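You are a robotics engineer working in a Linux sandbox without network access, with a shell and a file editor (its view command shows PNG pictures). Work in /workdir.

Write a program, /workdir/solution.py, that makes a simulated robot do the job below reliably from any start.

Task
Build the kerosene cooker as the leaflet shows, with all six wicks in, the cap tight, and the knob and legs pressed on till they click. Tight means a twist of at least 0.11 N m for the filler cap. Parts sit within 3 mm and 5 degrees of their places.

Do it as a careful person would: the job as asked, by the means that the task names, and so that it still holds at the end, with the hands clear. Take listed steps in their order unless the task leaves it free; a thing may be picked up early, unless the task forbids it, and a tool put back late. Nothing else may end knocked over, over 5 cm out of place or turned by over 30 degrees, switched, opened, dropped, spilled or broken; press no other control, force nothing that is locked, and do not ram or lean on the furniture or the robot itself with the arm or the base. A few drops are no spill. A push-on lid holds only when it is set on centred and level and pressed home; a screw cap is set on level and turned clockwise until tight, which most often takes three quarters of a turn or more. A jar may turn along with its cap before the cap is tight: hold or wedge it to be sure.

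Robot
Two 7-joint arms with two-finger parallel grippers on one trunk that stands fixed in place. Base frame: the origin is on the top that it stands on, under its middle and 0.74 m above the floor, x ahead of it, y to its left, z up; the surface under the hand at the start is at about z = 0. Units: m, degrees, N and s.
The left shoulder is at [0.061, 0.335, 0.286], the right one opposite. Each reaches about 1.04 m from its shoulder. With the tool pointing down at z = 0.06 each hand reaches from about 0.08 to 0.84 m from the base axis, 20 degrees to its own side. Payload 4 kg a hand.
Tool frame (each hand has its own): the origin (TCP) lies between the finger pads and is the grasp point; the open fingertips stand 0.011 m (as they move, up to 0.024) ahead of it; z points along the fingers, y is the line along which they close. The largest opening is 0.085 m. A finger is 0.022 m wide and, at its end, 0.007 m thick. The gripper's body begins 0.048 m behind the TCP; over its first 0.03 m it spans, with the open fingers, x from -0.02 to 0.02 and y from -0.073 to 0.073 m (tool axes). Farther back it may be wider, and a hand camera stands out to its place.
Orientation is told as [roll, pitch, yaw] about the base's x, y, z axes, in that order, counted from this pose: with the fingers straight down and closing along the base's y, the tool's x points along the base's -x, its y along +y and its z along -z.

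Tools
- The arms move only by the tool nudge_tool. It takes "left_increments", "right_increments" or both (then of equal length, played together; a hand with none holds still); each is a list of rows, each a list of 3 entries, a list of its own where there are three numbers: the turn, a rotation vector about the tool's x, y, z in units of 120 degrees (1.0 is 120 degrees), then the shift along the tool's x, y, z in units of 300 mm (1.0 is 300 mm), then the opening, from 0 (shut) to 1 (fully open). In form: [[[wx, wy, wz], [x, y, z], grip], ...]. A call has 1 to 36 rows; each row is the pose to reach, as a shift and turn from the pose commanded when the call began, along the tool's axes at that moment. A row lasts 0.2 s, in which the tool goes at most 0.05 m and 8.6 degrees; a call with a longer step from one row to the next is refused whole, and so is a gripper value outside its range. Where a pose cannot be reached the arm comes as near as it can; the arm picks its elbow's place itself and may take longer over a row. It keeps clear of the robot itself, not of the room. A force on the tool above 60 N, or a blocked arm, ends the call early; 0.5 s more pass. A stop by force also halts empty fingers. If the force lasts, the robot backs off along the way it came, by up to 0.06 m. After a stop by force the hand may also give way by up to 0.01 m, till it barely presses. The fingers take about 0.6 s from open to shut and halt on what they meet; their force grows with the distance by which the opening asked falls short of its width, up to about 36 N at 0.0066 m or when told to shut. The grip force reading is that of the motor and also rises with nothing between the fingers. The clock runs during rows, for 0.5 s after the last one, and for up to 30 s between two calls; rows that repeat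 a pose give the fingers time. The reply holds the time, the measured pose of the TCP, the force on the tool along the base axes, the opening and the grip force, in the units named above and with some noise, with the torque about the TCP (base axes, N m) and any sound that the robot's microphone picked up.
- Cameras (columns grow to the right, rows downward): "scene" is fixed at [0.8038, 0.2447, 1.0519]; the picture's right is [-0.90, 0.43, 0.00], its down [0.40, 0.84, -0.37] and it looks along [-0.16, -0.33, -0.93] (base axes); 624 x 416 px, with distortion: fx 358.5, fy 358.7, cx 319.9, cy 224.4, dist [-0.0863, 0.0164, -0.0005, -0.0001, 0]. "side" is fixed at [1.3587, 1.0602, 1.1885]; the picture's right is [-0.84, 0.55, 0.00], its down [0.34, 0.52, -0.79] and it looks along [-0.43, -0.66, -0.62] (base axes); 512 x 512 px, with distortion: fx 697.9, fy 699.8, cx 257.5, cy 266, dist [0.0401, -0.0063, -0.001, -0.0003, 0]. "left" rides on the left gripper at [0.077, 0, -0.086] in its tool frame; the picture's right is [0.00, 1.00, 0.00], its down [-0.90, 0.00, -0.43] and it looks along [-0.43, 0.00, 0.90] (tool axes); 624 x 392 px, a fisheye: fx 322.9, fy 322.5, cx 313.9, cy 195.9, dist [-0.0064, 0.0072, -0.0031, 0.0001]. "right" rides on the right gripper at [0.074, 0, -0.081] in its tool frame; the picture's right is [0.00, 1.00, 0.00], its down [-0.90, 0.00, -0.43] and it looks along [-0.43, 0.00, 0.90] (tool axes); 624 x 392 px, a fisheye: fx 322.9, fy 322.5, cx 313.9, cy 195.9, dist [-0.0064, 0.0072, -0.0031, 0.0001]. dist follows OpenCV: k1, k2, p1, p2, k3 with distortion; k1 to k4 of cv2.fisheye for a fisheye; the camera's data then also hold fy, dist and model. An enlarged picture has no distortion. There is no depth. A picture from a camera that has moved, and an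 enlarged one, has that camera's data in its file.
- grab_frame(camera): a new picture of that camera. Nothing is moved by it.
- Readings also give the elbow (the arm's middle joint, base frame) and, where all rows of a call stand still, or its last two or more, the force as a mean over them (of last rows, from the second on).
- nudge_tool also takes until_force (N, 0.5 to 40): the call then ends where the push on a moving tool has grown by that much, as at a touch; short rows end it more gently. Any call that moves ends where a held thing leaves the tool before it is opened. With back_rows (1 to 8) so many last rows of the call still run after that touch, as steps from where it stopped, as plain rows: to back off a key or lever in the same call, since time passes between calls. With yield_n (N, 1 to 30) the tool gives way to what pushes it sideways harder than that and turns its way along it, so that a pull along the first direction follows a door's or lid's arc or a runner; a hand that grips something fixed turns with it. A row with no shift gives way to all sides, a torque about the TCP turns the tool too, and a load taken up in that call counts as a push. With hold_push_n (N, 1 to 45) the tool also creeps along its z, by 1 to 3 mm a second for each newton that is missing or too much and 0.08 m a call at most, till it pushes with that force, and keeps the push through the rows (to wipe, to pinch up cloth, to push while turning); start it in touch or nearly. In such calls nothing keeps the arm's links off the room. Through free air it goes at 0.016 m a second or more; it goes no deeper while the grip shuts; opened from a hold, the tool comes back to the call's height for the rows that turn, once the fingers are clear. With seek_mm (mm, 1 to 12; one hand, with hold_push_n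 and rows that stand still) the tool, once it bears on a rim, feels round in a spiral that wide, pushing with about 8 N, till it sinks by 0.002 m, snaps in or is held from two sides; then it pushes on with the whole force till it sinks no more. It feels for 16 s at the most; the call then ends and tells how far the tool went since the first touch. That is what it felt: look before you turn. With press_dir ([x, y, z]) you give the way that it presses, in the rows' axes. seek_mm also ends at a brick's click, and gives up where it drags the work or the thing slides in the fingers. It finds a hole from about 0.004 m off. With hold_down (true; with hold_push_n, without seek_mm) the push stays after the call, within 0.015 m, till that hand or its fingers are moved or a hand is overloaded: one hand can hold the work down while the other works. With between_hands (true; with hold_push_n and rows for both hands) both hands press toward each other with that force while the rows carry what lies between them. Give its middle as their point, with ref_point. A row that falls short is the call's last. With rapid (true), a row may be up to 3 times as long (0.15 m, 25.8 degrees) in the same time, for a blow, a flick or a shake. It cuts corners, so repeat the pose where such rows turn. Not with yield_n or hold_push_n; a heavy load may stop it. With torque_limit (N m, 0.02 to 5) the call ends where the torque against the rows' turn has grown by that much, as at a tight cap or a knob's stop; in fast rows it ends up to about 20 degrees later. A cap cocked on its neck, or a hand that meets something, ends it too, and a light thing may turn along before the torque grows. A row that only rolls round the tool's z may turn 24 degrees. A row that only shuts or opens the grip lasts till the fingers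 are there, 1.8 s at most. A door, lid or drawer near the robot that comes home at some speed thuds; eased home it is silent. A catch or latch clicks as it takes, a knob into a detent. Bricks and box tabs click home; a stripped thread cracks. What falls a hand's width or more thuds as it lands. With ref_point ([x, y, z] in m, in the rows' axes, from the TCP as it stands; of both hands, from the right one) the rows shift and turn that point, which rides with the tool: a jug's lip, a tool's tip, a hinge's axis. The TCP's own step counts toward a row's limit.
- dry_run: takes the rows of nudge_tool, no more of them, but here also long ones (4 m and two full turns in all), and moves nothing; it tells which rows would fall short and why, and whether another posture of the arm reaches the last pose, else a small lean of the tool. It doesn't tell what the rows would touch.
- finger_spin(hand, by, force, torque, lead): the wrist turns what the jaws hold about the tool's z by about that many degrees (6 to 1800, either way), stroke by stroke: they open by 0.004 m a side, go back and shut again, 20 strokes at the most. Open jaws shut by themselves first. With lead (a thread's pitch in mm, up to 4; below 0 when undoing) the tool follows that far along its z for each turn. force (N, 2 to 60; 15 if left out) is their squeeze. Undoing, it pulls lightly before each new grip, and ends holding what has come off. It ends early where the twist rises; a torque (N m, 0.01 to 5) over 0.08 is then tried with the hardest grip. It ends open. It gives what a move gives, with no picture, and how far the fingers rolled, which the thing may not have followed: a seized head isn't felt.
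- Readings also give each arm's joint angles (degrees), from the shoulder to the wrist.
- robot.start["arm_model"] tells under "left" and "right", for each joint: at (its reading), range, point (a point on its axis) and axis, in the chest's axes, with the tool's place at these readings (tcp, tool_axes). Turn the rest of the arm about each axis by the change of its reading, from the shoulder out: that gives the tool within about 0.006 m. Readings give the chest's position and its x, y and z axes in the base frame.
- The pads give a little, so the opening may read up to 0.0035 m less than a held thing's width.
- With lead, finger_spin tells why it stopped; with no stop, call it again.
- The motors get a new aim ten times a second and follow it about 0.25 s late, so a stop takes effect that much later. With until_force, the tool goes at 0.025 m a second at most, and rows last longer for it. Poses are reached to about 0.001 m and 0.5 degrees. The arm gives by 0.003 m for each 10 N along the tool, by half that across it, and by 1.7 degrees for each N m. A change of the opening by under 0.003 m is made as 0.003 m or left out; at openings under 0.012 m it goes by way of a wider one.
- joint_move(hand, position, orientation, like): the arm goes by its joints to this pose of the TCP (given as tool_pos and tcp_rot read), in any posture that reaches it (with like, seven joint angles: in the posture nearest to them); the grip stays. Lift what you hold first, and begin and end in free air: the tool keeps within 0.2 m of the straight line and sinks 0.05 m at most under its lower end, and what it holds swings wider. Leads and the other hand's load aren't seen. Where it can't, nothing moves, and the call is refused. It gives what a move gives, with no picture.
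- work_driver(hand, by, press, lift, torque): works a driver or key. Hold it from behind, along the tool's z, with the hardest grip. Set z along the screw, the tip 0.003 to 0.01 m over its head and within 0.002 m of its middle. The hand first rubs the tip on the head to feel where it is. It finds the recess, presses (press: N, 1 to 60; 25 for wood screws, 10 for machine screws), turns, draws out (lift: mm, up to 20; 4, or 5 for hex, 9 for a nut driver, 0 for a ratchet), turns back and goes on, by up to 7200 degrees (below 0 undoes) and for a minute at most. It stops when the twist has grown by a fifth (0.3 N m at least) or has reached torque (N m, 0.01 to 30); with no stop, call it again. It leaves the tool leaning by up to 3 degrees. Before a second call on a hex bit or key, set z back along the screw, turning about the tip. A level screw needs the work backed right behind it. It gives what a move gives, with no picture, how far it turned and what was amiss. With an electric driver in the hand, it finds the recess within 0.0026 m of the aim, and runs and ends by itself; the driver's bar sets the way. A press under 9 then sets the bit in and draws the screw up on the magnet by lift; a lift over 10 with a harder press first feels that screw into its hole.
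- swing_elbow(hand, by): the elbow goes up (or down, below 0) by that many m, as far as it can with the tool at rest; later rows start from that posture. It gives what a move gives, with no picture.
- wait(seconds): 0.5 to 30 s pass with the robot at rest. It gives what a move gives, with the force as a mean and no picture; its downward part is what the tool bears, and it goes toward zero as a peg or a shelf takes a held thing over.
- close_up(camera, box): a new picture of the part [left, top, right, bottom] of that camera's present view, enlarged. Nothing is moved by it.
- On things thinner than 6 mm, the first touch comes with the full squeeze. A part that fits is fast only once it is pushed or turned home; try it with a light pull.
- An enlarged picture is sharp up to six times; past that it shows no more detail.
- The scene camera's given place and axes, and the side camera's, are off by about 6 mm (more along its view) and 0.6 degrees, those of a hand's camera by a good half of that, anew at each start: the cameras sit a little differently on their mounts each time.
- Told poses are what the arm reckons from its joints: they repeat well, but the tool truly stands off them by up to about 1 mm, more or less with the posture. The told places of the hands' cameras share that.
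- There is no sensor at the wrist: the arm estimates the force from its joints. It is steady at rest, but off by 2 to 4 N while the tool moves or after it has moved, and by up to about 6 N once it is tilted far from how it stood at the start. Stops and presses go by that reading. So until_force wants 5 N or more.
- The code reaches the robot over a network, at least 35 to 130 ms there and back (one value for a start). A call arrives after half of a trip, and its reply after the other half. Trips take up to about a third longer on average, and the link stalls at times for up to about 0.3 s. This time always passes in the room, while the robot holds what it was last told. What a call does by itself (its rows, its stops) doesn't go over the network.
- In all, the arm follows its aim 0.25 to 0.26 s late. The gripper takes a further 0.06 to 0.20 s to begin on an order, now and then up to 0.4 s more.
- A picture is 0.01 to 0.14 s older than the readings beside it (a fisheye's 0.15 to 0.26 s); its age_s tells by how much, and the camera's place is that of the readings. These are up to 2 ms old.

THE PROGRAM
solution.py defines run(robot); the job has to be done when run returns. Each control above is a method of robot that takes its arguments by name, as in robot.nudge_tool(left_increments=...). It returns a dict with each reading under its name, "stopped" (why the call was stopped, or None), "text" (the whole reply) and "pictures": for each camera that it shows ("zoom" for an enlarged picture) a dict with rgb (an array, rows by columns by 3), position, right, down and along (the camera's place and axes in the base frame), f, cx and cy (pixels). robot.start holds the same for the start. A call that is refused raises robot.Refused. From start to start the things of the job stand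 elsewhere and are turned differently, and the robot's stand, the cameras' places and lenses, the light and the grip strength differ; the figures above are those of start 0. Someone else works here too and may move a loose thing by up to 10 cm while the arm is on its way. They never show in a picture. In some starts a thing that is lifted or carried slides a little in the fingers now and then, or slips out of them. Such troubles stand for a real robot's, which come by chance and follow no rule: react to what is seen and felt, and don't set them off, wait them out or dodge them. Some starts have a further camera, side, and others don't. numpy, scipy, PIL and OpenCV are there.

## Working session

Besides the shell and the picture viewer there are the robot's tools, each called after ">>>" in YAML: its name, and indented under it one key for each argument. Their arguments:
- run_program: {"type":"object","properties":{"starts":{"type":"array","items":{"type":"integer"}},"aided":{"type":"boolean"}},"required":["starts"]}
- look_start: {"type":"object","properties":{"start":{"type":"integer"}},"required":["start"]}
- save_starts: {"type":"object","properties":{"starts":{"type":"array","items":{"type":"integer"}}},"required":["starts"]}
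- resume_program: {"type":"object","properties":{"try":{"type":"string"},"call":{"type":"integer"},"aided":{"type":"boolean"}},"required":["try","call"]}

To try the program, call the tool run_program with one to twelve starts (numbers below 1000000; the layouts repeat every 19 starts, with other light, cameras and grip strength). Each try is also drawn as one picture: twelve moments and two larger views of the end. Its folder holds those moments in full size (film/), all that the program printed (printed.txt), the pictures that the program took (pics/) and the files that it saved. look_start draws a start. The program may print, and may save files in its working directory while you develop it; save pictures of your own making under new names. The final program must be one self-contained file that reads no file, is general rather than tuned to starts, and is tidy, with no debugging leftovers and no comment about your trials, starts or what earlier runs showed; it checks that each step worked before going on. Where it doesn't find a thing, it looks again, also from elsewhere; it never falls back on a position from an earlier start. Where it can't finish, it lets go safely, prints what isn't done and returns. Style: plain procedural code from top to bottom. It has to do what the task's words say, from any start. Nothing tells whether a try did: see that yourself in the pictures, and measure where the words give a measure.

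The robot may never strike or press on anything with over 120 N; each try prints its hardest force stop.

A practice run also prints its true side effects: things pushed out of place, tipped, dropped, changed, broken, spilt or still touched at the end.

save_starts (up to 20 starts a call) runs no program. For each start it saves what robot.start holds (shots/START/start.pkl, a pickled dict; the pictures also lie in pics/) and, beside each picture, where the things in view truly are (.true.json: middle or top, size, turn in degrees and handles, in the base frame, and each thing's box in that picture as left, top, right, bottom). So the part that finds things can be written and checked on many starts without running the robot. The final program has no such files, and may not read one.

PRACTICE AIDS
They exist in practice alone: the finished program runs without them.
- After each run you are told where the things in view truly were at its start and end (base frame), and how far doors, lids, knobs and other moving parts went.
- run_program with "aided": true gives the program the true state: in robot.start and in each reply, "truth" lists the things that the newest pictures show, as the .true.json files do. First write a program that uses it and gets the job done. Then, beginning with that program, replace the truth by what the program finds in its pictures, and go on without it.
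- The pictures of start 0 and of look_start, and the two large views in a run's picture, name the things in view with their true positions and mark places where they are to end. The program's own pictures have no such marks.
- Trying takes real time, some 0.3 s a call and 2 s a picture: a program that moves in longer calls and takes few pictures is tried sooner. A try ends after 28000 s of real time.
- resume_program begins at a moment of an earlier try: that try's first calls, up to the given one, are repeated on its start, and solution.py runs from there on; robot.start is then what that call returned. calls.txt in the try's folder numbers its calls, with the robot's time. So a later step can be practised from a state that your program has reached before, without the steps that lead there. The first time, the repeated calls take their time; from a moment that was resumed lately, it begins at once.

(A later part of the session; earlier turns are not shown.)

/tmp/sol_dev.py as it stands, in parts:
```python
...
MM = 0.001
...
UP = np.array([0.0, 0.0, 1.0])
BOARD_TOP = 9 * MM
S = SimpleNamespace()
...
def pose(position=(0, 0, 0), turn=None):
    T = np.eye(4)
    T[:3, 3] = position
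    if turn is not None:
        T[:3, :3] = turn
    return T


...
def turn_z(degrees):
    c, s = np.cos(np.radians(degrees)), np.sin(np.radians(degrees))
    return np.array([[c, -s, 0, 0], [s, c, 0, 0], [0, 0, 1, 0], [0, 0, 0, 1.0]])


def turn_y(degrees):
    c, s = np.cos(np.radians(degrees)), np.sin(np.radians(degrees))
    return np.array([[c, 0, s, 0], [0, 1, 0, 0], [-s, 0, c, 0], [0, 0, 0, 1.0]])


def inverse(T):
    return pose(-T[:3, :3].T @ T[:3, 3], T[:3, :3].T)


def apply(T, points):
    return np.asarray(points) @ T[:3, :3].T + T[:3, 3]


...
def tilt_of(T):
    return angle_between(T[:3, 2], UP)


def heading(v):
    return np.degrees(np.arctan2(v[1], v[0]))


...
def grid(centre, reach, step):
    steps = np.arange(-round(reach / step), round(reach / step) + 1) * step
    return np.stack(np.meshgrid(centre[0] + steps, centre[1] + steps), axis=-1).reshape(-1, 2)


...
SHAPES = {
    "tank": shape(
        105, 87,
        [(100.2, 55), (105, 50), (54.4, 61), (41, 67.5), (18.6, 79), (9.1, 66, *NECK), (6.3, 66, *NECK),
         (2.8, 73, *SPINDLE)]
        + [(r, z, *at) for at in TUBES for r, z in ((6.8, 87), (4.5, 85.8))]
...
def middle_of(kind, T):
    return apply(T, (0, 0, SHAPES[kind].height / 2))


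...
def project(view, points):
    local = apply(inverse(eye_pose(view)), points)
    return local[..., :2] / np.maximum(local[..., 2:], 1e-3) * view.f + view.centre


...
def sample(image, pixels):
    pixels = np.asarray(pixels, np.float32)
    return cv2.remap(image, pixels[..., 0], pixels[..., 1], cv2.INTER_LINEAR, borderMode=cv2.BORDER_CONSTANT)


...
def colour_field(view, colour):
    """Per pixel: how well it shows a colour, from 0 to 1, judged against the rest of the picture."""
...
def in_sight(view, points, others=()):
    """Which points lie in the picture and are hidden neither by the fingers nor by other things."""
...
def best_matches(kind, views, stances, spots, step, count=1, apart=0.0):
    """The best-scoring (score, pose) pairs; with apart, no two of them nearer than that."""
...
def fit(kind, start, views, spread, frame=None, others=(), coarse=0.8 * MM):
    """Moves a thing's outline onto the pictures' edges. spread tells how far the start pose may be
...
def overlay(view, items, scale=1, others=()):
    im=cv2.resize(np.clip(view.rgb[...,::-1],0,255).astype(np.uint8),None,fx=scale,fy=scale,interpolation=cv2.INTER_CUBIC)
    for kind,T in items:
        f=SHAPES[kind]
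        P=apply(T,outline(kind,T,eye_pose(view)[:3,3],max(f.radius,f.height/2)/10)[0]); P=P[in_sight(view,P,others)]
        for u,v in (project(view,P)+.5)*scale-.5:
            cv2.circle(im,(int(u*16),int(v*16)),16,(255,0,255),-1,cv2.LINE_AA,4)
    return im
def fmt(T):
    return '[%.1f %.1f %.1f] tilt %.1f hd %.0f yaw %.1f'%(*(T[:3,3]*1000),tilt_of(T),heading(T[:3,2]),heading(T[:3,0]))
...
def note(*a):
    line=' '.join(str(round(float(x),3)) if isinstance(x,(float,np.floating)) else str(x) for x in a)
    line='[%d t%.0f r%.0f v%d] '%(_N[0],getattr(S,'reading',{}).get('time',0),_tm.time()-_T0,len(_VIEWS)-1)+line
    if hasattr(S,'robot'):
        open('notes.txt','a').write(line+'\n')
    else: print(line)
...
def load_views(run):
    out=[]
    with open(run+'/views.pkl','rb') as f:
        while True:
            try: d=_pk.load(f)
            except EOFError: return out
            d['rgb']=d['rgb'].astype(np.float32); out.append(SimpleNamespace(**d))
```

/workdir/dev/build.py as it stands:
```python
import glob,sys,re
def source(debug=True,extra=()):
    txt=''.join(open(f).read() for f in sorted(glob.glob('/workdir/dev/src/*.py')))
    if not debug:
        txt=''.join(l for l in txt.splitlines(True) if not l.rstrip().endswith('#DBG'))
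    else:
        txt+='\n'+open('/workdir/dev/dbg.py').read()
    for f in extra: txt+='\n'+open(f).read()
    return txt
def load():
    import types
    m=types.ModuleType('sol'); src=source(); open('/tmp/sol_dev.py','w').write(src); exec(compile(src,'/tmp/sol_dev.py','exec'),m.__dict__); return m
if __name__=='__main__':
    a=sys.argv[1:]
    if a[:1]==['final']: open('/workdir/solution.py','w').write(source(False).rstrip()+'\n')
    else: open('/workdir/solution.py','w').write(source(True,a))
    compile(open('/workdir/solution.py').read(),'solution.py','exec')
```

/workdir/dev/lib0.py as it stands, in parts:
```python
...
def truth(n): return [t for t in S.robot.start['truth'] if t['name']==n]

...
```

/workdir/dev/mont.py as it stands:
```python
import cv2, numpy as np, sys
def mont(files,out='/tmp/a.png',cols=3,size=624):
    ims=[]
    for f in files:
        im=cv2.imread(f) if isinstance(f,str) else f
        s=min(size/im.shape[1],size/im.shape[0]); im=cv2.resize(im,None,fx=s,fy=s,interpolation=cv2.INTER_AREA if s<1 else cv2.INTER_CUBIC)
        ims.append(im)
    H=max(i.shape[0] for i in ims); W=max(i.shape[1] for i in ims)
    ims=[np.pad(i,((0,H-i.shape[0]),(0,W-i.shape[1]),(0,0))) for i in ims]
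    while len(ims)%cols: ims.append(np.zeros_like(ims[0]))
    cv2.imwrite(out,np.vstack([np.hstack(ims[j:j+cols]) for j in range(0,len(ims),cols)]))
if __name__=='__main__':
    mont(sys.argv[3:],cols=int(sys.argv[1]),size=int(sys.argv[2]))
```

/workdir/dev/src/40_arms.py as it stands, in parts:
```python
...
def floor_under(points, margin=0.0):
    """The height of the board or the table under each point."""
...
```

>>> run_program:
  starts: [2,9,11,12,13,15]
  aided: true

```text
start 2: the program ran to its end; ended at 72 s after 31 calls; force stops 0; side effects: none; picture: runs/009_start2/film.png
truly, at the start (base frame, m): cooker tank middle [0.506, -0.003, 0.044], turned 93.0 degrees; wick middle [0.663, 0.175, 0.029], turned 91.0 degrees; wick middle [0.662, 0.215, 0.029], turned 91.0 degrees; wick middle [0.661, 0.255, 0.029], turned 91.0 degrees; wick middle [0.66, 0.295, 0.029], turned 91.0 degrees; wick middle [0.659, 0.335, 0.029], turned 91.0 degrees; wick middle [0.658, 0.375, 0.029], turned 91.0 degrees; small flame sleeve middle [0.699, -0.454, 0.038], turned -45.0 degrees; wide flame sleeve middle [0.557, -0.189, 0.047], turned 83.0 degrees; heat shield middle [0.534, -0.397, 0.059], turned -89.0 degrees; flame spreader middle [0.65, -0.359, 0.022], turned 64.0 degrees; pan ring middle [0.507, 0.251, 0.023], turned 91.0 degrees; filler cap middle [0.399, -0.262, 0.014], turned -132.0 degrees; wick knob middle [0.474, 0.435, 0.011], turned 0.0 degrees; cooker leg middle [0.438, -0.377, 0.07], turned 89.0 degrees; cooker leg middle [0.439, -0.307, 0.07], turned 89.0 degrees
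truly, at the end (base frame, m): cooker tank middle [0.506, -0.003, 0.044], turned 93.0 degrees; wick middle [0.663, 0.175, 0.029], turned 91.0 degrees; wick middle [0.662, 0.215, 0.029], turned 91.0 degrees; wick middle [0.661, 0.255, 0.029], turned 91.0 degrees; wick middle [0.66, 0.295, 0.029], turned 91.0 degrees; wick middle [0.659, 0.335, 0.029], turned 91.0 degrees; wick middle [0.658, 0.375, 0.029], turned 91.0 degrees; small flame sleeve middle [0.699, -0.454, 0.038], turned -45.0 degrees; wide flame sleeve middle [0.557, -0.189, 0.047], turned 83.0 degrees; heat shield middle [0.534, -0.397, 0.059], turned -89.0 degrees; flame spreader middle [0.65, -0.359, 0.022], turned 64.0 degrees; pan ring middle [0.507, 0.251, 0.023], turned 91.0 degrees; filler cap middle [0.399, -0.262, 0.014], turned -132.0 degrees; wick knob middle [0.474, 0.435, 0.011], turned 0.0 degrees; cooker leg middle [0.438, -0.377, 0.07], turned 89.0 degrees; cooker leg middle [0.439, -0.307, 0.07], turned 89.0 degrees

start 9: the program ran to its end; ended at 77 s after 33 calls; force stops 0; side effects: none; picture: runs/009_start9/film.png
truly, at the start (base frame, m): cooker tank middle [0.476, -0.005, 0.044], turned 98.0 degrees; wick middle [0.619, 0.194, 0.029], turned 83.0 degrees; wick middle [0.623, 0.234, 0.029], turned 83.0 degrees; wick middle [0.628, 0.274, 0.029], turned 83.0 degrees; wick middle [0.633, 0.314, 0.029], turned 83.0 degrees; wick middle [0.637, 0.353, 0.029], turned 83.0 degrees; wick middle [0.642, 0.393, 0.029], turned 83.0 degrees; small flame sleeve middle [0.632, -0.427, 0.042], turned -148.0 degrees; wide flame sleeve middle [0.502, -0.241, 0.047], turned 94.0 degrees; heat shield middle [0.506, -0.389, 0.059], turned 94.0 degrees; flame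 spreader middle [0.624, -0.261, 0.022], turned -140.0 degrees; pan ring middle [0.401, 0.392, 0.023], turned -146.0 degrees; filler cap middle [0.406, -0.133, 0.009], turned 151.0 degrees; wick knob middle [0.602, 0.428, 0.018], turned -138.0 degrees; cooker leg middle [0.406, -0.397, 0.07], turned 94.0 degrees; cooker leg middle [0.402, -0.327, 0.07], turned 94.0 degrees
truly, at the end (base frame, m): cooker tank middle [0.476, -0.005, 0.044], turned 98.0 degrees; wick middle [0.619, 0.194, 0.029], turned 83.0 degrees; wick middle [0.623, 0.234, 0.029], turned 83.0 degrees; wick middle [0.628, 0.274, 0.029], turned 83.0 degrees; wick middle [0.633, 0.314, 0.029], turned 83.0 degrees; wick middle [0.637, 0.353, 0.029], turned 83.0 degrees; wick middle [0.642, 0.393, 0.029], turned 83.0 degrees; small flame sleeve middle [0.632, -0.427, 0.042], turned -148.0 degrees; wide flame sleeve middle [0.502, -0.241, 0.047], turned 94.0 degrees; heat shield middle [0.506, -0.389, 0.059], turned 94.0 degrees; flame spreader middle [0.624, -0.261, 0.022], turned -140.0 degrees; pan ring middle [0.401, 0.392, 0.023], turned -146.0 degrees; filler cap middle [0.406, -0.133, 0.009], turned 151.0 degrees; wick knob middle [0.602, 0.428, 0.018], turned -138.0 degrees; cooker leg middle [0.406, -0.397, 0.07], turned 94.0 degrees; cooker leg middle [0.402, -0.327, 0.07], turned 94.0 degrees

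start 11: the program ran to its end; ended at 72 s after 30 calls; force stops 0; side effects: none; picture: runs/009_start11/film.png
truly, at the start (base frame, m): cooker tank middle [0.574, 0.034, 0.044], turned 90.0 degrees; wick middle [0.675, 0.228, 0.029], turned 92.0 degrees; wick middle [0.673, 0.268, 0.029], turned 92.0 degrees; wick middle [0.671, 0.308, 0.029], turned 92.0 degrees; wick middle [0.67, 0.348, 0.029], turned 92.0 degrees; wick middle [0.668, 0.388, 0.029], turned 92.0 degrees; wick middle [0.667, 0.428, 0.029], turned 92.0 degrees; small flame sleeve middle [0.682, -0.39, 0.042], turned -24.0 degrees; wide flame sleeve middle [0.528, -0.169, 0.047], turned -103.0 degrees; heat shield middle [0.548, -0.385, 0.059], turned 71.0 degrees; flame spreader middle [0.694, -0.248, 0.022], turned 56.0 degrees; pan ring middle [0.532, 0.264, 0.023], turned 104.0 degrees; filler cap middle [0.68, -0.155, 0.018], turned -102.0 degrees; wick knob middle [0.539, 0.474, 0.013], turned 162.0 degrees; cooker leg middle [0.447, -0.338, 0.07], turned 91.0 degrees; cooker leg middle [0.445, -0.268, 0.07], turned 91.0 degrees
truly, at the end (base frame, m): cooker tank middle [0.574, 0.034, 0.044], turned 90.0 degrees; wick middle [0.675, 0.228, 0.029], turned 92.0 degrees; wick middle [0.673, 0.268, 0.029], turned 92.0 degrees; wick middle [0.671, 0.308, 0.029], turned 92.0 degrees; wick middle [0.67, 0.348, 0.029], turned 92.0 degrees; wick middle [0.668, 0.388, 0.029], turned 92.0 degrees; wick middle [0.667, 0.428, 0.029], turned 92.0 degrees; small flame sleeve middle [0.682, -0.39, 0.042], turned -24.0 degrees; wide flame sleeve middle [0.528, -0.169, 0.047], turned -103.0 degrees; heat shield middle [0.548, -0.385, 0.059], turned 71.0 degrees; flame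 spreader middle [0.694, -0.248, 0.022], turned 56.0 degrees; pan ring middle [0.532, 0.264, 0.023], turned 104.0 degrees; filler cap middle [0.68, -0.155, 0.018], turned -102.0 degrees; wick knob middle [0.539, 0.474, 0.013], turned 162.0 degrees; cooker leg middle [0.447, -0.338, 0.07], turned 91.0 degrees; cooker leg middle [0.445, -0.268, 0.07], turned 91.0 degrees

start 12: the program ran to its end; ended at 72 s after 31 calls; force stops 0; side effects: none; picture: runs/009_start12/film.png
truly, at the start (base frame, m): cooker tank middle [0.502, -0.024, 0.044], turned 92.0 degrees; wick middle [0.649, 0.193, 0.029], turned 91.0 degrees; wick middle [0.648, 0.233, 0.029], turned 91.0 degrees; wick middle [0.647, 0.273, 0.029], turned 91.0 degrees; wick middle [0.646, 0.313, 0.029], turned 91.0 degrees; wick middle [0.645, 0.353, 0.029], turned 91.0 degrees; wick middle [0.644, 0.393, 0.029], turned 91.0 degrees; small flame sleeve middle [0.616, -0.331, 0.042], turned 162.0 degrees; wide flame sleeve middle [0.494, -0.213, 0.047], turned 91.0 degrees; heat shield middle [0.599, -0.447, 0.057], turned 90.0 degrees; flame spreader middle [0.615, -0.238, 0.022], turned 126.0 degrees; pan ring middle [0.489, 0.231, 0.023], turned 118.0 degrees; filler cap middle [0.392, -0.18, 0.018], turned -40.0 degrees; wick knob middle [0.58, 0.428, 0.018], turned -15.0 degrees; cooker leg middle [0.39, -0.365, 0.07], turned 91.0 degrees; cooker leg middle [0.389, -0.295, 0.07], turned 91.0 degrees
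truly, at the end (base frame, m): cooker tank middle [0.502, -0.024, 0.044], turned 92.0 degrees; wick middle [0.649, 0.193, 0.029], turned 91.0 degrees; wick middle [0.648, 0.233, 0.029], turned 91.0 degrees; wick middle [0.647, 0.273, 0.029], turned 91.0 degrees; wick middle [0.646, 0.313, 0.029], turned 91.0 degrees; wick middle [0.645, 0.353, 0.029], turned 91.0 degrees; wick middle [0.644, 0.393, 0.029], turned 91.0 degrees; small flame sleeve middle [0.616, -0.331, 0.042], turned 162.0 degrees; wide flame sleeve middle [0.494, -0.213, 0.047], turned 91.0 degrees; heat shield middle [0.599, -0.447, 0.057], turned 90.0 degrees; flame spreader middle [0.615, -0.238, 0.022], turned 126.0 degrees; pan ring middle [0.489, 0.231, 0.023], turned 118.0 degrees; filler cap middle [0.392, -0.18, 0.018], turned -40.0 degrees; wick knob middle [0.58, 0.428, 0.018], turned -15.0 degrees; cooker leg middle [0.39, -0.365, 0.07], turned 91.0 degrees; cooker leg middle [0.389, -0.295, 0.07], turned 91.0 degrees

start 13: the program ran to its end; ended at 80 s after 33 calls; force stops 0; side effects: none; picture: runs/009_start13/film.png
truly, at the start (base frame, m): cooker tank middle [0.515, -0.118, 0.044], turned 176.0 degrees; wick middle [0.674, 0.065, 0.029], turned 86.0 degrees; wick middle [0.677, 0.104, 0.029], turned 86.0 degrees; wick middle [0.68, 0.144, 0.029], turned 86.0 degrees; wick middle [0.683, 0.184, 0.029], turned 86.0 degrees; wick middle [0.685, 0.224, 0.029], turned 86.0 degrees; wick middle [0.688, 0.264, 0.029], turned 86.0 degrees; small flame sleeve middle [0.668, -0.477, 0.042], turned 3.0 degrees; wide flame sleeve middle [0.529, -0.32, 0.047], turned -61.0 degrees; heat shield middle [0.542, -0.468, 0.059], turned 90.0 degrees; flame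 spreader middle [0.72, -0.344, 0.019], turned -130.0 degrees; pan ring middle [0.576, 0.198, 0.023], turned 84.0 degrees; filler cap middle [0.646, -0.336, 0.018], turned -164.0 degrees; wick knob middle [0.685, 0.324, 0.011], turned 175.0 degrees; cooker leg middle [0.442, -0.47, 0.07], turned 90.0 degrees; cooker leg middle [0.442, -0.4, 0.07], turned 90.0 degrees
truly, at the end (base frame, m): cooker tank middle [0.515, -0.118, 0.044], turned 176.0 degrees; wick middle [0.674, 0.065, 0.029], turned 86.0 degrees; wick middle [0.677, 0.104, 0.029], turned 86.0 degrees; wick middle [0.68, 0.144, 0.029], turned 86.0 degrees; wick middle [0.683, 0.184, 0.029], turned 86.0 degrees; wick middle [0.685, 0.224, 0.029], turned 86.0 degrees; wick middle [0.688, 0.264, 0.029], turned 86.0 degrees; small flame sleeve middle [0.668, -0.477, 0.042], turned 3.0 degrees; wide flame sleeve middle [0.529, -0.32, 0.047], turned -61.0 degrees; heat shield middle [0.542, -0.468, 0.059], turned 90.0 degrees; flame spreader middle [0.72, -0.344, 0.019], turned -130.0 degrees; pan ring middle [0.576, 0.198, 0.023], turned 84.0 degrees; filler cap middle [0.646, -0.336, 0.018], turned -164.0 degrees; wick knob middle [0.685, 0.324, 0.011], turned 175.0 degrees; cooker leg middle [0.442, -0.47, 0.07], turned 90.0 degrees; cooker leg middle [0.442, -0.4, 0.07], turned 90.0 degrees

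start 15: the program ran to its end; ended at 74 s after 32 calls; force stops 0; side effects: none; picture: runs/009_start15/film.png
truly, at the start (base frame, m): cooker tank middle [0.53, -0.01, 0.044], turned 90.0 degrees; wick middle [0.675, 0.178, 0.029], turned 91.0 degrees; wick middle [0.675, 0.218, 0.029], turned 91.0 degrees; wick middle [0.674, 0.258, 0.029], turned 91.0 degrees; wick middle [0.674, 0.298, 0.029], turned 91.0 degrees; wick middle [0.673, 0.338, 0.029], turned 91.0 degrees; wick middle [0.673, 0.378, 0.029], turned 91.0 degrees; small flame sleeve middle [0.665, -0.435, 0.042], turned 118.0 degrees; wide flame sleeve middle [0.534, -0.218, 0.047], turned -126.0 degrees; heat shield middle [0.543, -0.389, 0.059], turned 94.0 degrees; flame spreader middle [0.713, -0.302, 0.02], turned 170.0 degrees; pan ring middle [0.501, 0.216, 0.023], turned -101.0 degrees; filler cap middle [0.65, -0.164, 0.014], turned 168.0 degrees; wick knob middle [0.5, 0.401, 0.018], turned -131.0 degrees; cooker leg middle [0.443, -0.398, 0.07], turned 94.0 degrees; cooker leg middle [0.438, -0.328, 0.07], turned 94.0 degrees
truly, at the end (base frame, m): cooker tank middle [0.53, -0.01, 0.044], turned 90.0 degrees; wick middle [0.675, 0.178, 0.029], turned 91.0 degrees; wick middle [0.675, 0.218, 0.029], turned 91.0 degrees; wick middle [0.674, 0.258, 0.029], turned 91.0 degrees; wick middle [0.674, 0.298, 0.029], turned 91.0 degrees; wick middle [0.673, 0.338, 0.029], turned 91.0 degrees; wick middle [0.673, 0.378, 0.029], turned 91.0 degrees; small flame sleeve middle [0.665, -0.435, 0.042], turned 118.0 degrees; wide flame sleeve middle [0.534, -0.218, 0.047], turned -126.0 degrees; heat shield middle [0.543, -0.389, 0.059], turned 94.0 degrees; flame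 spreader middle [0.713, -0.302, 0.02], turned 170.0 degrees; pan ring middle [0.501, 0.216, 0.023], turned -101.0 degrees; filler cap middle [0.65, -0.164, 0.014], turned 168.0 degrees; wick knob middle [0.5, 0.401, 0.018], turned -131.0 degrees; cooker leg middle [0.443, -0.398, 0.07], turned 94.0 degrees; cooker leg middle [0.438, -0.328, 0.07], turned 94.0 degrees
```

```bash
cd /workdir; cut -c1-200 $(ls -d runs/* | tail -1)/trace.txt; for d in runs/009*; do echo $d; cut -c1-110 $d/notes.txt | egrep 'layout|calib|end|v1\]'; ls -l --time-style=full-iso $d/notes.txt; done
```

```text
1 t5.6 nudge_tool left n25 {} p[436.5 448.3 346. ] rot[0.1, 0.0, 167.5] F[0.4, 0.2, -0.4] M[0.1, -0.19, -0.08] w85.2 g0 j7 23 sw 9 []
2 t7.6 nudge_tool left n7 {} p[441.1 507.3 345.6] rot[0.1, -0.2, -155.3] F[0.7, -0.5, -1.2] M[0.09, -0.11, 0.04] w85.2 g0 j7 -5 sw 8 []
3 t13.3 nudge_tool right n25 {} p[ 449.1 -459.8  346.1] rot[-0.2, 0.0, -168.7] F[-0.4, 0.2, -0.9] M[-0.01, -0.09, 0.13] w85.2 g0 j7 25 sw 7 []
4 t15.5 nudge_tool right n8 {} p[ 441.1 -507.5  346.1] rot[0.1, 0.0, 155.2] F[0.4, -0.4, 1.3] M[0.04, 0.13, 0.03] w85.2 g0 j7 -4 sw 6 []
6 t21.1 nudge_tool left n19 {} p[433.2 -45.2 224.9] rot[-0.2, 15.3, -124.0] F[-0.4, 0.6, 0.1] M[-0.15, -0.17, 0.07] w85.2 g0 j7 -124 sw 18 []
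8 t26.1 nudge_tool left n13 {} p[430.2  -7.2 147. ] rot[0.1, 30.1, -174.4] F[0.8, -1.3, 1.7] M[0.31, 0.22, 0.29] w85.2 g0 j7 -114 sw 15 []
10 t30.3 nudge_tool left n16 {} p[442.5  72.6 216.6] rot[0.1, 15.1, 115.8] F[0.3, -0.9, 0.7] M[0.28, -0.03, 0.07] w85.2 g0 j7 0 sw 38 []
12 t32.6 swing_elbow left n0 {'hand': 'left', 'by': 0.2} p[442.6  72.6 216.5] rot[0.1, 15.1, 115.8] F[0.1, 0.0, -1.2] M[0.06, -0.08, 0.0] w85.2 g0 j7 25 sw 16 ['left hand out of reach, approached as f
13 t36.0 nudge_tool left n14 {} p[497.9  15.  165.5] rot[0.2, 14.8, 46.0] F[0.5, -0.1, 0.3] M[0.07, 0.14, -0.03] w85.2 g0 j7 85 sw 39 []
15 t38.6 swing_elbow left n0 {'hand': 'left', 'by': 0.2} p[497.9  14.6 165.7] rot[0.1, 14.8, 45.9] F[0.4, 0.2, 0.3] M[-0.01, 0.07, 0.05] w85.2 g0 j7 108 sw 6 ['left hand out of reach, approached as fa
16 t42.2 nudge_tool left n15 {} p[506.3 322.4 348.6] rot[0.3, 0.2, 74.9] F[1.3, 0.4, -0.1] M[0.12, 0.01, 0.06] w85.2 g0 j7 105 sw -1 []
18 t45.2 nudge_tool left n11 {} p[457.3 489.1 298.5] rot[-0.5, 30.1, 104.7] F[-0.1, -2.0, 0.6] M[0.46, 0.02, 0.17] w85.2 g0 j7 126 sw -6 []
20 t49.8 nudge_tool left n19 {} p[441.2 506.9 346. ] rot[0.0, 0.0, -155.1] F[-0.8, 0.6, -0.3] M[0.04, -0.18, -0.11] w85.2 g0 j7 9 sw -12 []
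21 t54.2 nudge_tool right n19 {} p[446.3  43.1 225.3] rot[-0.1, 15.1, 123.1] F[-0.1, 0.1, -0.6] M[-0.19, 0.06, 0.09] w85.2 g0 j7 -122 sw 15 []
23 t58.2 nudge_tool right n13 {} p[430.6   0.1 144.9] rot[0.1, 29.8, 172.7] F[0.1, -0.1, -0.3] M[-0.05, 0.03, 0.27] w85.2 g0 j7 -113 sw 12 []
25 t62.4 nudge_tool right n16 {} p[438.2 -79.4 214.9] rot[0.2, 15.1, -117.2] F[-0.7, 1.4, 1.2] M[-0.35, -0.2, 0.05] w85.2 g0 j7 3 sw 33 []
27 t66.3 nudge_tool right n15 {} p[495.1 -21.6 164.4] rot[0.0, 15.2, -47.0] F[-0.8, -0.9, 2.1] M[0.07, -0.21, -0.17] w85.2 g0 j7 70 sw 62 []
29 t69.7 swing_elbow right n0 {'hand': 'right', 'by': 0.2} p[494.6 -21.3 164.4] rot[0.1, 15.2, -47.0] F[-1.6, -1.4, 2.2] M[0.15, -0.32, -0.14] w85.2 g0 j7 109 sw 5 ['right hand out of reach, approache
30 t74.0 nudge_tool right n18 {} p[ 456.7 -495.3  298.7] rot[-0.2, 29.8, -105.2] F[0.6, -1.8, 2.9] M[-0.01, 0.08, 0.08] w85.2 g0 j7 126 sw -6 []
32 t76.9 nudge_tool right n11 {} p[ 505.5 -328.3  348.1] rot[0.1, -0.1, -74.9] F[-0.7, -2.2, 0.9] M[0.28, -0.13, 0.08] w85.2 g0 j7 106 sw -1 []
runs/009_start11
[5 t16 r20 v0] layout 0.464 1.35 0.546
[7 t23 r31 v1] tank [0.75, 0.66, 0.71, 0.66, 0.71, 0.66] [568.8 31.6 2.5] tilt 0.1 hd -118 yaw 0.4
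[13 t37 r51 v4] calibration left [-4.31  4.87  3.19  0.11 -0.03  0.27 -6.26 -2.39 -0.18 -0.25] [[-0.13, -0.34,
[26 t65 r93 v10] calibration right [ 0.52 -0.21  0.05 -0.02  0.14  0.5  -1.43 -1.14  0.08 -0.52] [[-0.24, 0.15
[30 t72 r104 v12] end
-rw-r--r-- 1 agent agent 1236 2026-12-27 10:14:15.947960707 +0000 runs/009_start11/notes.txt
runs/009_start12
[5 t16 r19 v0] layout 0.355 1.265 0.453
[7 t23 r30 v1] tank [0.75, 0.66, 0.7, 0.65, 0.7, 0.65] [504.2 -25.7 -7.6] tilt 0.3 hd 143 yaw 1.8
[13 t36 r50 v4] calibration left [ 1.61  1.37 -5.74  0.04  0.3   0.2   2.23 -1.7  -0.43 -0.13] [[-0.29, -0.51,
[27 t64 r90 v10] calibration right [-0.5   0.43 -3.57  0.26 -0.15 -0.21 -2.26  0.58 -0.16  0.22] [[0.02, -0.05
[31 t72 r102 v12] end
-rw-r--r-- 1 agent agent 1257 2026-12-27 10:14:12.875960845 +0000 runs/009_start12/notes.txt
runs/009_start13
[5 t16 r20 v0] layout 0.303 1.367 0.67
[7 t24 r32 v1] tank [0.65, 0.73, 0.64, 0.69, 0.64, 0.69] [515.9 -122.8 1.3] tilt 0.6 hd 64 yaw 86.4
[13 t37 r52 v4] calibration left [ 2.79 -1.94  1.16 -0.53  0.24  0.17 -2.79 -2.97 -0.36 -0.14] [[-0.16, 0.1, 0
[28 t70 r98 v10] calibration right [-0.33  1.79 -1.78  0.28 -0.11 -0.14 -0.45  0.81 -0.04  0.16] [[-0.21, 0.15
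[33 t80 r112 v12] end
-rw-r--r-- 1 agent agent 1264 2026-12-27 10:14:24.519960322 +0000 runs/009_start13/notes.txt
runs/009_start15
[5 t16 r19 v0] layout 0.419 1.25 0.708
[7 t22 r29 v1] tank [0.75, 0.65, 0.7, 0.65, 0.69, 0.65] [530.5 -11.8 -1.9] tilt 0.2 hd 155 yaw -0.2
[13 t34 r46 v4] calibration left [ 0.37 -1.26 -2.18  0.08 -0.14 -0.23 -1.33 -2.03 -0.11  0.19] [[0.03, 0.22, 0
[28 t66 r90 v10] calibration right [-5.35 -3.72  0.77 -0.23  0.07 -0.08 -5.25 -1.64  0.01  0.04] [[0.23, 0.17,
[32 t74 r101 v12] end
-rw-r--r-- 1 agent agent 1250 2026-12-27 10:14:48.191959259 +0000 runs/009_start15/notes.txt
runs/009_start2
[5 t16 r20 v0] layout 0.441 1.441 0.671
[7 t24 r31 v1] tank [0.74, 0.67, 0.7, 0.64, 0.7, 0.65] [506.1 -2.6 -3.2] tilt 0.2 hd -52 yaw 2.6
[13 t37 r49 v4] calibration left [ 0.32  1.81 -2.34  0.11 -0.08 -0.14 -0.58 -0.54 -0.24  0.13] [[0.0, -0.2, -0
[27 t64 r88 v10] calibration right [-1.25 -2.14  3.17  0.07  0.39  0.3  -0.67  1.85  0.07 -0.19] [[0.05, 0.04,
[31 t72 r99 v12] end
-rw-r--r-- 1 agent agent 1236 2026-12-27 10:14:48.559959243 +0000 runs/009_start2/notes.txt
runs/009_start9
[5 t16 r19 v0] layout 0.306 1.421 0.764
[7 t21 r29 v1] tank [0.75, 0.64, 0.7, 0.65, 0.69, 0.64] [473.3 -3.1 -6.7] tilt 0.1 hd 95 yaw 7.4
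[14 t36 r51 v4] calibration left [ 4.64  1.19 -6.33  0.   -0.06 -0.06 -2.68  3.6  -0.07  0.01] [[0.08, 0.12, -
[28 t66 r94 v10] calibration right [ 0.1   1.59  0.59 -0.14  0.08 -0.52  1.69 -1.77  0.13  0.57] [[-0.16, 0.14
[33 t77 r109 v12] end
-rw-r--r-- 1 agent agent 1239 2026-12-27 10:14:17.923960618 +0000 runs/009_start9/notes.txt
```

```bash
cd /workdir
cat > dev/src/60_find.py <<'E'

# ---------------------------------------------------------------- finding the parts

SYMMETRY = {"ring": 120}
CAN_LIE = ("cap", "knob", "wick", "leg", "small sleeve", "wide sleeve", "shield")
CAN_FLIP = ("cap", "knob", "spreader", "ring")


def others_than(name):
    carried = [held.name for held in S.held.values()]
    return [(kind, T) for other, (kind, T) in S.things.items()
            if other != name and other not in carried and len(SHAPES[kind].solids)]


def resting_ways(kind, spots, turn_step):
    """The ways a thing can rest on these spots, as (stances, spots, penalty): upright, tipped over
    a board's edge, on its side and upside down."""
    form, ways = SHAPES[kind], []
    points = np.c_[spots, np.zeros(len(spots))]
    spins = [turn_z(a) for a in np.arange(0, SYMMETRY.get(kind, 1), turn_step / 4)]
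    for level, chosen in ((BOARD_TOP, floor_under(points, 0.004) > 0), (0, floor_under(points, -0.004) == 0)):
        floor = pose(UP * level)
        ways.append(([floor @ spin for spin in spins], spots[chosen], 0))
        if kind in CAN_FLIP:
            ways.append(([floor @ pose(UP * form.height) @ turn_y(180) @ spin for spin in spins], spots[chosen], 0.04))
        if kind in CAN_LIE:
            ways.append(([floor @ pose(UP * form.radius) @ turn_z(a) @ turn_y(90) @ pose(-UP * form.height / 2)
                          for a in np.arange(0, 360, turn_step)], spots[chosen], 0.06))
    foot = {"spreader": 0.0205, "ring": 0.077}.get(kind, form.radius)
    for board_kind, board in S.things.values():
        for side in range(4 if board_kind == "board" and foot > BOARD_TOP else 0):
            edge = board @ turn_z(90 * side)
            beyond, along = (np.abs(apply(inverse(edge), points)[:, 1]) - (0.14, 0.15)[side % 2],
                             apply(inverse(edge), points)[:, 0] - (0.15, 0.14)[side % 2])
            chosen = (along > -0.4 * foot - 0.004) & (along < foot + 0.004) & (beyond < 0.004)
            tips = [turn_z(heading(edge[:3, 0])) @ pose(UP * BOARD_TOP / k) @ turn_y(np.degrees(np.arcsin(
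                BOARD_TOP / foot / k))) for k in (1.0, 1.3, 1.8)]
            ways.append(([tip @ spin for tip in tips for spin in spins], spots[chosen], 0.04))
    return [way for way in ways if len(way[1])]


def refit(name, kind, T, views, slack=3.0):
    """Measures a resting thing anew, starting from a pose that is right to about slack mm."""
    form = SHAPES[kind]
    level = tilt_of(T) < 1.5 or tilt_of(T) > 178.5
    swing = np.degrees(slack * MM / max(form.radius, form.height / 2))
    frame = pose(middle_of(kind, T)) @ turn_z(heading(T[:3, 2]))
    if level:
        spread = (slack, slack, 0.5, 0.3, 0.3, swing)
    elif abs(tilt_of(T) - 90) < 1.5:
        spread = (slack, slack, 0.5, 0.3, 0.3, 1.5 * swing)
    else:
        spread = (slack, slack, slack / 2, swing / 2, swing / 2, swing)
    return fit(kind, T, views, spread, frame, others_than(name), coarse=slack / 2.5 * MM)


def shade_of(kind, T, views, others):
    """How well a thing in this pose shows its colour, from 0 to 1."""
    form, shades = SHAPES[kind], []
    for view in views if form.colour else ():
        points = apply(T, form.face)
        points = points[in_sight(view, points, others)]
        shades += list(sample(colour_field(view, form.colour), project(view, points)[None])[0]) if len(points) else []
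    return np.mean(shades) if shades else 0.5


def search(name, kind, views, centre, reach, step):
    """The likeliest poses of a thing around a point, as (score, pose) pairs, best first."""
    form, others = SHAPES[kind], others_than(name)
    spots = grid(centre, reach, step)
    for other, T in others:
        if other != "ring" and tilt_of(T) < 45:
            spots = spots[np.linalg.norm(spots - T[:2, 3], axis=1) > SHAPES[other].radius + 0.5 * form.radius]
    turn_step = 360 / np.clip(round(2.5 * max(form.radius, form.height / 2) / step), 12, 36)
    rough = []
    for stances, chosen, penalty in resting_ways(kind, spots, turn_step):
        rough += [(score - penalty, penalty, T) for score, T in best_matches(kind, views, stances, chosen, step, 2)]
    found = []
    for first, penalty, T in sorted(rough, key=lambda match: -match[0])[:7]:
        T, share = refit(name, kind, T, views, 1.2 * step / MM)
        found.append((0.5 * share + 0.5 * first + 0.2 * (shade_of(kind, T, views, others) - 0.5) - penalty / 2, T))
        note("   cand", kind, first, share, shade_of(kind, T, views, others), found[-1][0], fmt(T)) if getattr(S, "verbose", 0) else 0  #DBG
    return sorted(found, key=lambda match: -match[0])

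E
cat > dev/t8.py <<'E'
import build,sys,time,glob; globals().update(build.load().__dict__)
from mont import mont
NAMES={'shield':'heat shield','wide sleeve':'wide flame sleeve','small sleeve':'small flame sleeve','spreader':'flame spreader','cap':'filler cap','knob':'wick knob','ring':'pan ring'}
sys.path.insert(0,'/workdir'); from tools_truth import truth
S.held={}; S.verbose=len(sys.argv)==2
ims=[]
for r in sys.argv[1:]:
    V=load_views('/workdir/runs/'+r); S.things=dict(V[-1].things); S.mount_error=V[-1].mount_error
    tr={t['name']:np.array(t['centre']) for t in truth(int(r.split('start')[1])%19)}
    for hand,vs,kinds in (('left',V[5:7],['ring','knob']),('right',V[11:13],['shield','wide sleeve','small sleeve','spreader','cap'])):
        for k in kinds:
            t=time.time()
            step=0.005 if SHAPES[k].radius>0.04 else 0.003
            f=search(k,k,vs,S.things[hand+' board'][1][:2,3],0.25,step)
            T=f[0][1]; S.things[k]=(k,T)
            far=[s for s,U in f if np.linalg.norm(middle_of(k,U)-middle_of(k,T))>0.015]
            print(r,k,'%.2f (other %.2f)'%(f[0][0],far[0] if far else 0),fmt(T),'err',np.round((middle_of(k,T)-tr[NAMES[k]])*1000),'%.1fs'%(time.time()-t))
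        ims.append(overlay(vs[0],[S.things[k] for k in kinds]))
mont(ims,cols=4,size=480)
E
cd dev && python3 t8.py 009_start2
```

```text
[0 t0 r12 v-1]    cand ring 0.528 0.651 0.845 0.659 [516.8 252.2 9.5] tilt 0.2 hd -109 yaw 1.3
[0 t0 r13 v-1]    cand ring 0.517 0.649 0.845 0.652 [516.8 252.2 9.5] tilt 0.2 hd -110 yaw 1.3
[0 t0 r13 v-1]    cand ring 0.352 0.328 0.732 0.367 [517.1 252.8 35.5] tilt 180.0 hd -38 yaw 121.7
[0 t0 r13 v-1]    cand ring 0.333 0.325 0.728 0.355 [517.0 252.7 35.5] tilt 180.0 hd -0 yaw 121.5
[0 t0 r13 v-1]    cand ring 0.103 0.18 0.109 0.063 [419.0 150.8 0.2] tilt 0.1 hd 169 yaw 105.8
[0 t0 r13 v-1]    cand ring 0.095 0.149 0.161 0.054 [406.2 166.3 0.2] tilt 0.0 hd 12 yaw 14.7
[0 t0 r13 v-1]    cand ring 0.07 0.164 0.224 0.042 [421.6 150.7 26.9] tilt 179.9 hd -64 yaw 82.7
009_start2 ring 0.66 (other 0.06) [516.8 252.2 9.5] tilt 0.2 hd -109 yaw 1.3 err [10.  1.  0.] 12.8s
[0 t0 r16 v-1]    cand knob 0.674 0.481 0.997 0.677 [474.5 438.3 0.1] tilt 0.1 hd -102 yaw -0.2
[0 t0 r16 v-1]    cand knob 0.667 0.711 1.0 0.759 [474.6 426.5 12.3] tilt 89.8 hd 90 yaw 90.1
[0 t0 r16 v-1]    cand knob 0.421 0.427 0.648 0.434 [474.7 438.3 17.3] tilt 180.0 hd 112 yaw 179.9
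[0 t0 r16 v-1]    cand knob 0.35 0.71 1.0 0.6 [474.6 426.5 12.3] tilt 89.8 hd 90 yaw 90.1
[0 t0 r16 v-1]    cand knob 0.259 0.285 0.965 0.345 [803.5 418.3 17.7] tilt 180.0 hd -5 yaw -180.0
[0 t0 r16 v-1]    cand knob 0.246 0.187 0.813 0.279 [336.2 100.9 0.0] tilt 0.0 hd 109 yaw 0.0
[0 t0 r16 v-1]    cand knob 0.183 0.306 0.138 0.172 [661.7 378.0 9.3] tilt 0.1 hd 176 yaw -0.0
009_start2 knob 0.76 (other 0.34) [474.6 426.5 12.3] tilt 89.8 hd 90 yaw 90.1 err [1. 1. 1.] 3.5s
[0 t0 r19 v-1]    cand shield 0.866 0.717 0.936 0.879 [532.4 -397.5 8.9] tilt 0.2 hd 10 yaw 0.0
[0 t0 r19 v-1]    cand shield 0.286 0.718 0.936 0.589 [532.4 -397.5 8.9] tilt 0.2 hd 10 yaw 0.0
[0 t0 r19 v-1]    cand shield 0.277 0.208 0.579 0.229 [585.3 -390.8 69.1] tilt 90.1 hd -180 yaw 0.0
[0 t0 r19 v-1]    cand shield 0.276 0.189 0.646 0.232 [582.2 -377.2 68.8] tilt 89.8 hd -165 yaw -165.3
[0 t0 r19 v-1]    cand shield 0.159 0.136 0.334 0.115 [565.6 -174.3 0.4] tilt 0.3 hd -123 yaw -0.0
[0 t0 r19 v-1]    cand shield 0.137 0.131 0.343 0.102 [553.8 -166.8 -0.1] tilt 0.2 hd 155 yaw -0.1
[0 t0 r19 v-1]    cand shield 0.126 0.13 0.806 0.16 [624.9 -178.3 59.7] tilt 90.1 hd 147 yaw -32.9
009_start2 shield 0.88 (other 0.16) [532.4 -397.5 8.9] tilt 0.2 hd 10 yaw 0.0 err [-1. -0. -0.] 2.8s
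[0 t0 r21 v-1]    cand wide sleeve 0.781 0.791 0.5 0.786 [556.0 -189.2 9.4] tilt 0.1 hd 47 yaw -0.1
[0 t0 r21 v-1]    cand wide sleeve 0.678 0.572 0.5 0.625 [556.3 -185.0 1.6] tilt 0.8 hd -94 yaw -0.1
[0 t0 r21 v-1]    cand wide sleeve 0.628 0.638 0.5 0.613 [558.3 -192.3 9.8] tilt 3.6 hd 124 yaw 88.4
[0 t0 r21 v-1]    cand wide sleeve 0.562 0.779 0.5 0.65 [556.5 -189.8 9.9] tilt 0.6 hd 131 yaw 88.1
[0 t0 r21 v-1]    cand wide sleeve 0.265 0.289 0.5 0.247 [559.0 -161.1 55.9] tilt 90.1 hd -97 yaw 83.2
[0 t0 r21 v-1]    cand wide sleeve 0.262 0.31 0.5 0.256 [552.7 -239.2 54.6] tilt 89.6 hd 86 yaw 86.3
[0 t0 r21 v-1]    cand wide sleeve 0.222 0.571 0.5 0.397 [556.4 -185.0 1.6] tilt 0.8 hd -92 yaw 0.1
009_start2 wide sleeve 0.79 (other 0.00) [556.0 -189.2 9.4] tilt 0.1 hd 47 yaw -0.1 err [-1. -0. -0.] 1.6s
[0 t0 r24 v-1]    cand small sleeve 0.343 0.355 0.5 0.349 [702.8 -462.1 8.9] tilt 0.2 hd 3 yaw 0.0
[0 t0 r24 v-1]    cand small sleeve 0.224 0.271 0.5 0.218 [675.3 -154.6 23.2] tilt 89.9 hd 176 yaw 176.1
[0 t0 r24 v-1]    cand small sleeve 0.222 0.313 0.5 0.267 [697.8 -456.9 8.4] tilt 0.0 hd -151 yaw 0.0
[0 t0 r24 v-1]    cand small sleeve 0.218 0.258 0.5 0.208 [444.5 -146.4 21.6] tilt 90.0 hd -2 yaw -1.8
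[0 t0 r25 v-1]    cand small sleeve 0.193 0.154 0.5 0.143 [603.1 -190.4 33.4] tilt 90.0 hd -12 yaw 167.7
[0 t0 r25 v-1]    cand small sleeve 0.19 0.304 0.5 0.247 [706.8 -464.4 0.8] tilt 0.1 hd 51 yaw 0.0
[0 t0 r25 v-1]    cand small sleeve 0.184 0.272 0.5 0.198 [671.4 -192.5 33.2] tilt 90.0 hd 169 yaw 169.4
009_start2 small sleeve 0.35 (other 0.22) [702.8 -462.1 8.9] tilt 0.2 hd 3 yaw 0.0 err [ 4. -8.  3.] 3.8s
[0 t0 r25 v-1]    cand spreader 0.652 0.841 0.5 0.726 [647.6 -359.7 33.0] tilt 179.9 hd 15 yaw 180.0
[0 t0 r25 v-1]    cand spreader 0.639 0.806 0.5 0.722 [648.6 -359.4 9.7] tilt 0.2 hd -13 yaw 0.0
[0 t0 r25 v-1]    cand spreader 0.307 0.455 0.5 0.361 [646.7 -354.6 34.8] tilt 180.0 hd -15 yaw 180.0
[0 t0 r25 v-1]    cand spreader 0.245 0.211 0.5 0.208 [731.1 -496.3 26.0] tilt 180.0 hd 86 yaw -180.0
[0 t0 r25 v-1]    cand spreader 0.236 0.425 0.5 0.311 [784.1 -162.8 26.0] tilt 180.0 hd 168 yaw 180.0
[0 t0 r25 v-1]    cand spreader 0.2 0.285 0.5 0.242 [439.2 -236.3 9.5] tilt 0.0 hd -32 yaw -0.0
[0 t0 r25 v-1]    cand spreader 0.164 0.22 0.5 0.192 [409.1 -255.0 0.5] tilt 0.1 hd 128 yaw 0.0
009_start2 spreader 0.73 (other 0.31) [647.6 -359.7 33.0] tilt 179.9 hd 15 yaw 180.0 err [-2. -1. -2.] 0.6s
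[0 t0 r28 v-1]    cand cap 0.524 0.427 1.0 0.575 [396.0 -261.8 0.2] tilt 0.1 hd -168 yaw -0.2
[0 t0 r28 v-1]    cand cap 0.497 0.36 1.0 0.508 [393.9 -261.5 17.6] tilt 179.8 hd -22 yaw 179.9
[0 t0 r28 v-1]    cand cap 0.413 0.355 0.988 0.451 [404.8 -266.0 13.3] tilt 90.1 hd 149 yaw -30.6
[0 t0 r28 v-1]    cand cap 0.41 0.339 1.0 0.444 [403.6 -260.5 12.7] tilt 89.9 hd -153 yaw -152.9
[0 t0 r28 v-1]    cand cap 0.26 0.429 1.0 0.444 [396.0 -261.8 0.3] tilt 0.1 hd -161 yaw -0.2
[0 t0 r28 v-1]    cand cap 0.198 0.176 0.418 0.151 [408.4 -264.7 16.9] tilt 180.0 hd -45 yaw 180.0
[0 t0 r28 v-1]    cand cap 0.159 0.247 0.0 0.103 [440.1 -376.5 9.0] tilt 0.1 hd -167 yaw -0.0
009_start2 cap 0.58 (other 0.10) [396.0 -261.8 0.2] tilt 0.1 hd -168 yaw -0.2 err [-3.  0. -5.] 2.7s
```

```bash
cd /workdir/dev && cat > t9.py <<'E'
import build,sys,time,glob; globals().update(build.load().__dict__)
from mont import mont
sys.path.insert(0,'/workdir'); from tools_truth import truth
S.held={}
ims=[]
for r,name in (('009_start2','filler cap'),('009_start2','small flame sleeve'),('009_start2','flame spreader'),('009_start13','flame spreader'),('009_start15','flame spreader'),('009_start11','wick knob')):
    V=load_views('/workdir/runs/'+r); S.things=dict(V[-1].things); S.mount_error=V[-1].mount_error
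    t=[t for t in truth(int(r.split('start')[1])%19) if t['name']==name][0]; print(r,t)
    for v in (V[5:7] if 'knob' in name else V[11:13]):
        c=project(v,np.array(t['centre'])); 
        im=overlay(v,[S.things['right board'],S.things['left board']],4)
        im=np.pad(im,((200,200),(200,200),(0,0)))
        u,w=(c*4+200).astype(int); ims.append(im[w-200:w+200,u-200:u+200])
mont(ims,cols=4,size=400)
E
python3 t9.py
```

```text
009_start2 {'name': 'filler cap', 'centre': [0.399, -0.262, 0.014], 'size': [0.026, 0.026, 0.017], 'yaw': -132.0, 'tilt': 29, 'foot_top_z': [-0.003, 0.03], 'box': [276, 192, 288, 204]}
009_start2 {'name': 'small flame sleeve', 'centre': [0.699, -0.454, 0.038], 'size': [0.049, 0.049, 0.065], 'yaw': -45.0, 'tilt': 16, 'foot_top_z': [-0.001, 0.076], 'box': [131, 160, 159, 193]}
009_start2 {'name': 'flame spreader', 'centre': [0.65, -0.359, 0.022], 'size': [0.058, 0.058, 0.026], 'yaw': 64.0, 'tilt': 0, 'foot_top_z': [0.009, 0.035], 'box': [165, 192, 188, 209]}
009_start13 {'name': 'flame spreader', 'centre': [0.72, -0.344, 0.019], 'size': [0.058, 0.058, 0.026], 'yaw': -130.0, 'tilt': 22, 'foot_top_z': [-0.008, 0.046], 'box': [158, 238, 182, 258]}
009_start15 {'name': 'flame spreader', 'centre': [0.713, -0.302, 0.02], 'size': [0.058, 0.058, 0.026], 'yaw': 170.0, 'tilt': 26, 'foot_top_z': [-0.007, 0.047], 'box': [172, 230, 195, 249]}
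009_start11 {'name': 'wick knob', 'centre': [0.539, 0.474, 0.013], 'size': [0.023, 0.023, 0.018], 'yaw': 162.0, 'tilt': 28, 'foot_top_z': [-0.002, 0.028], 'box': [396, 458, 413, 474]}
```

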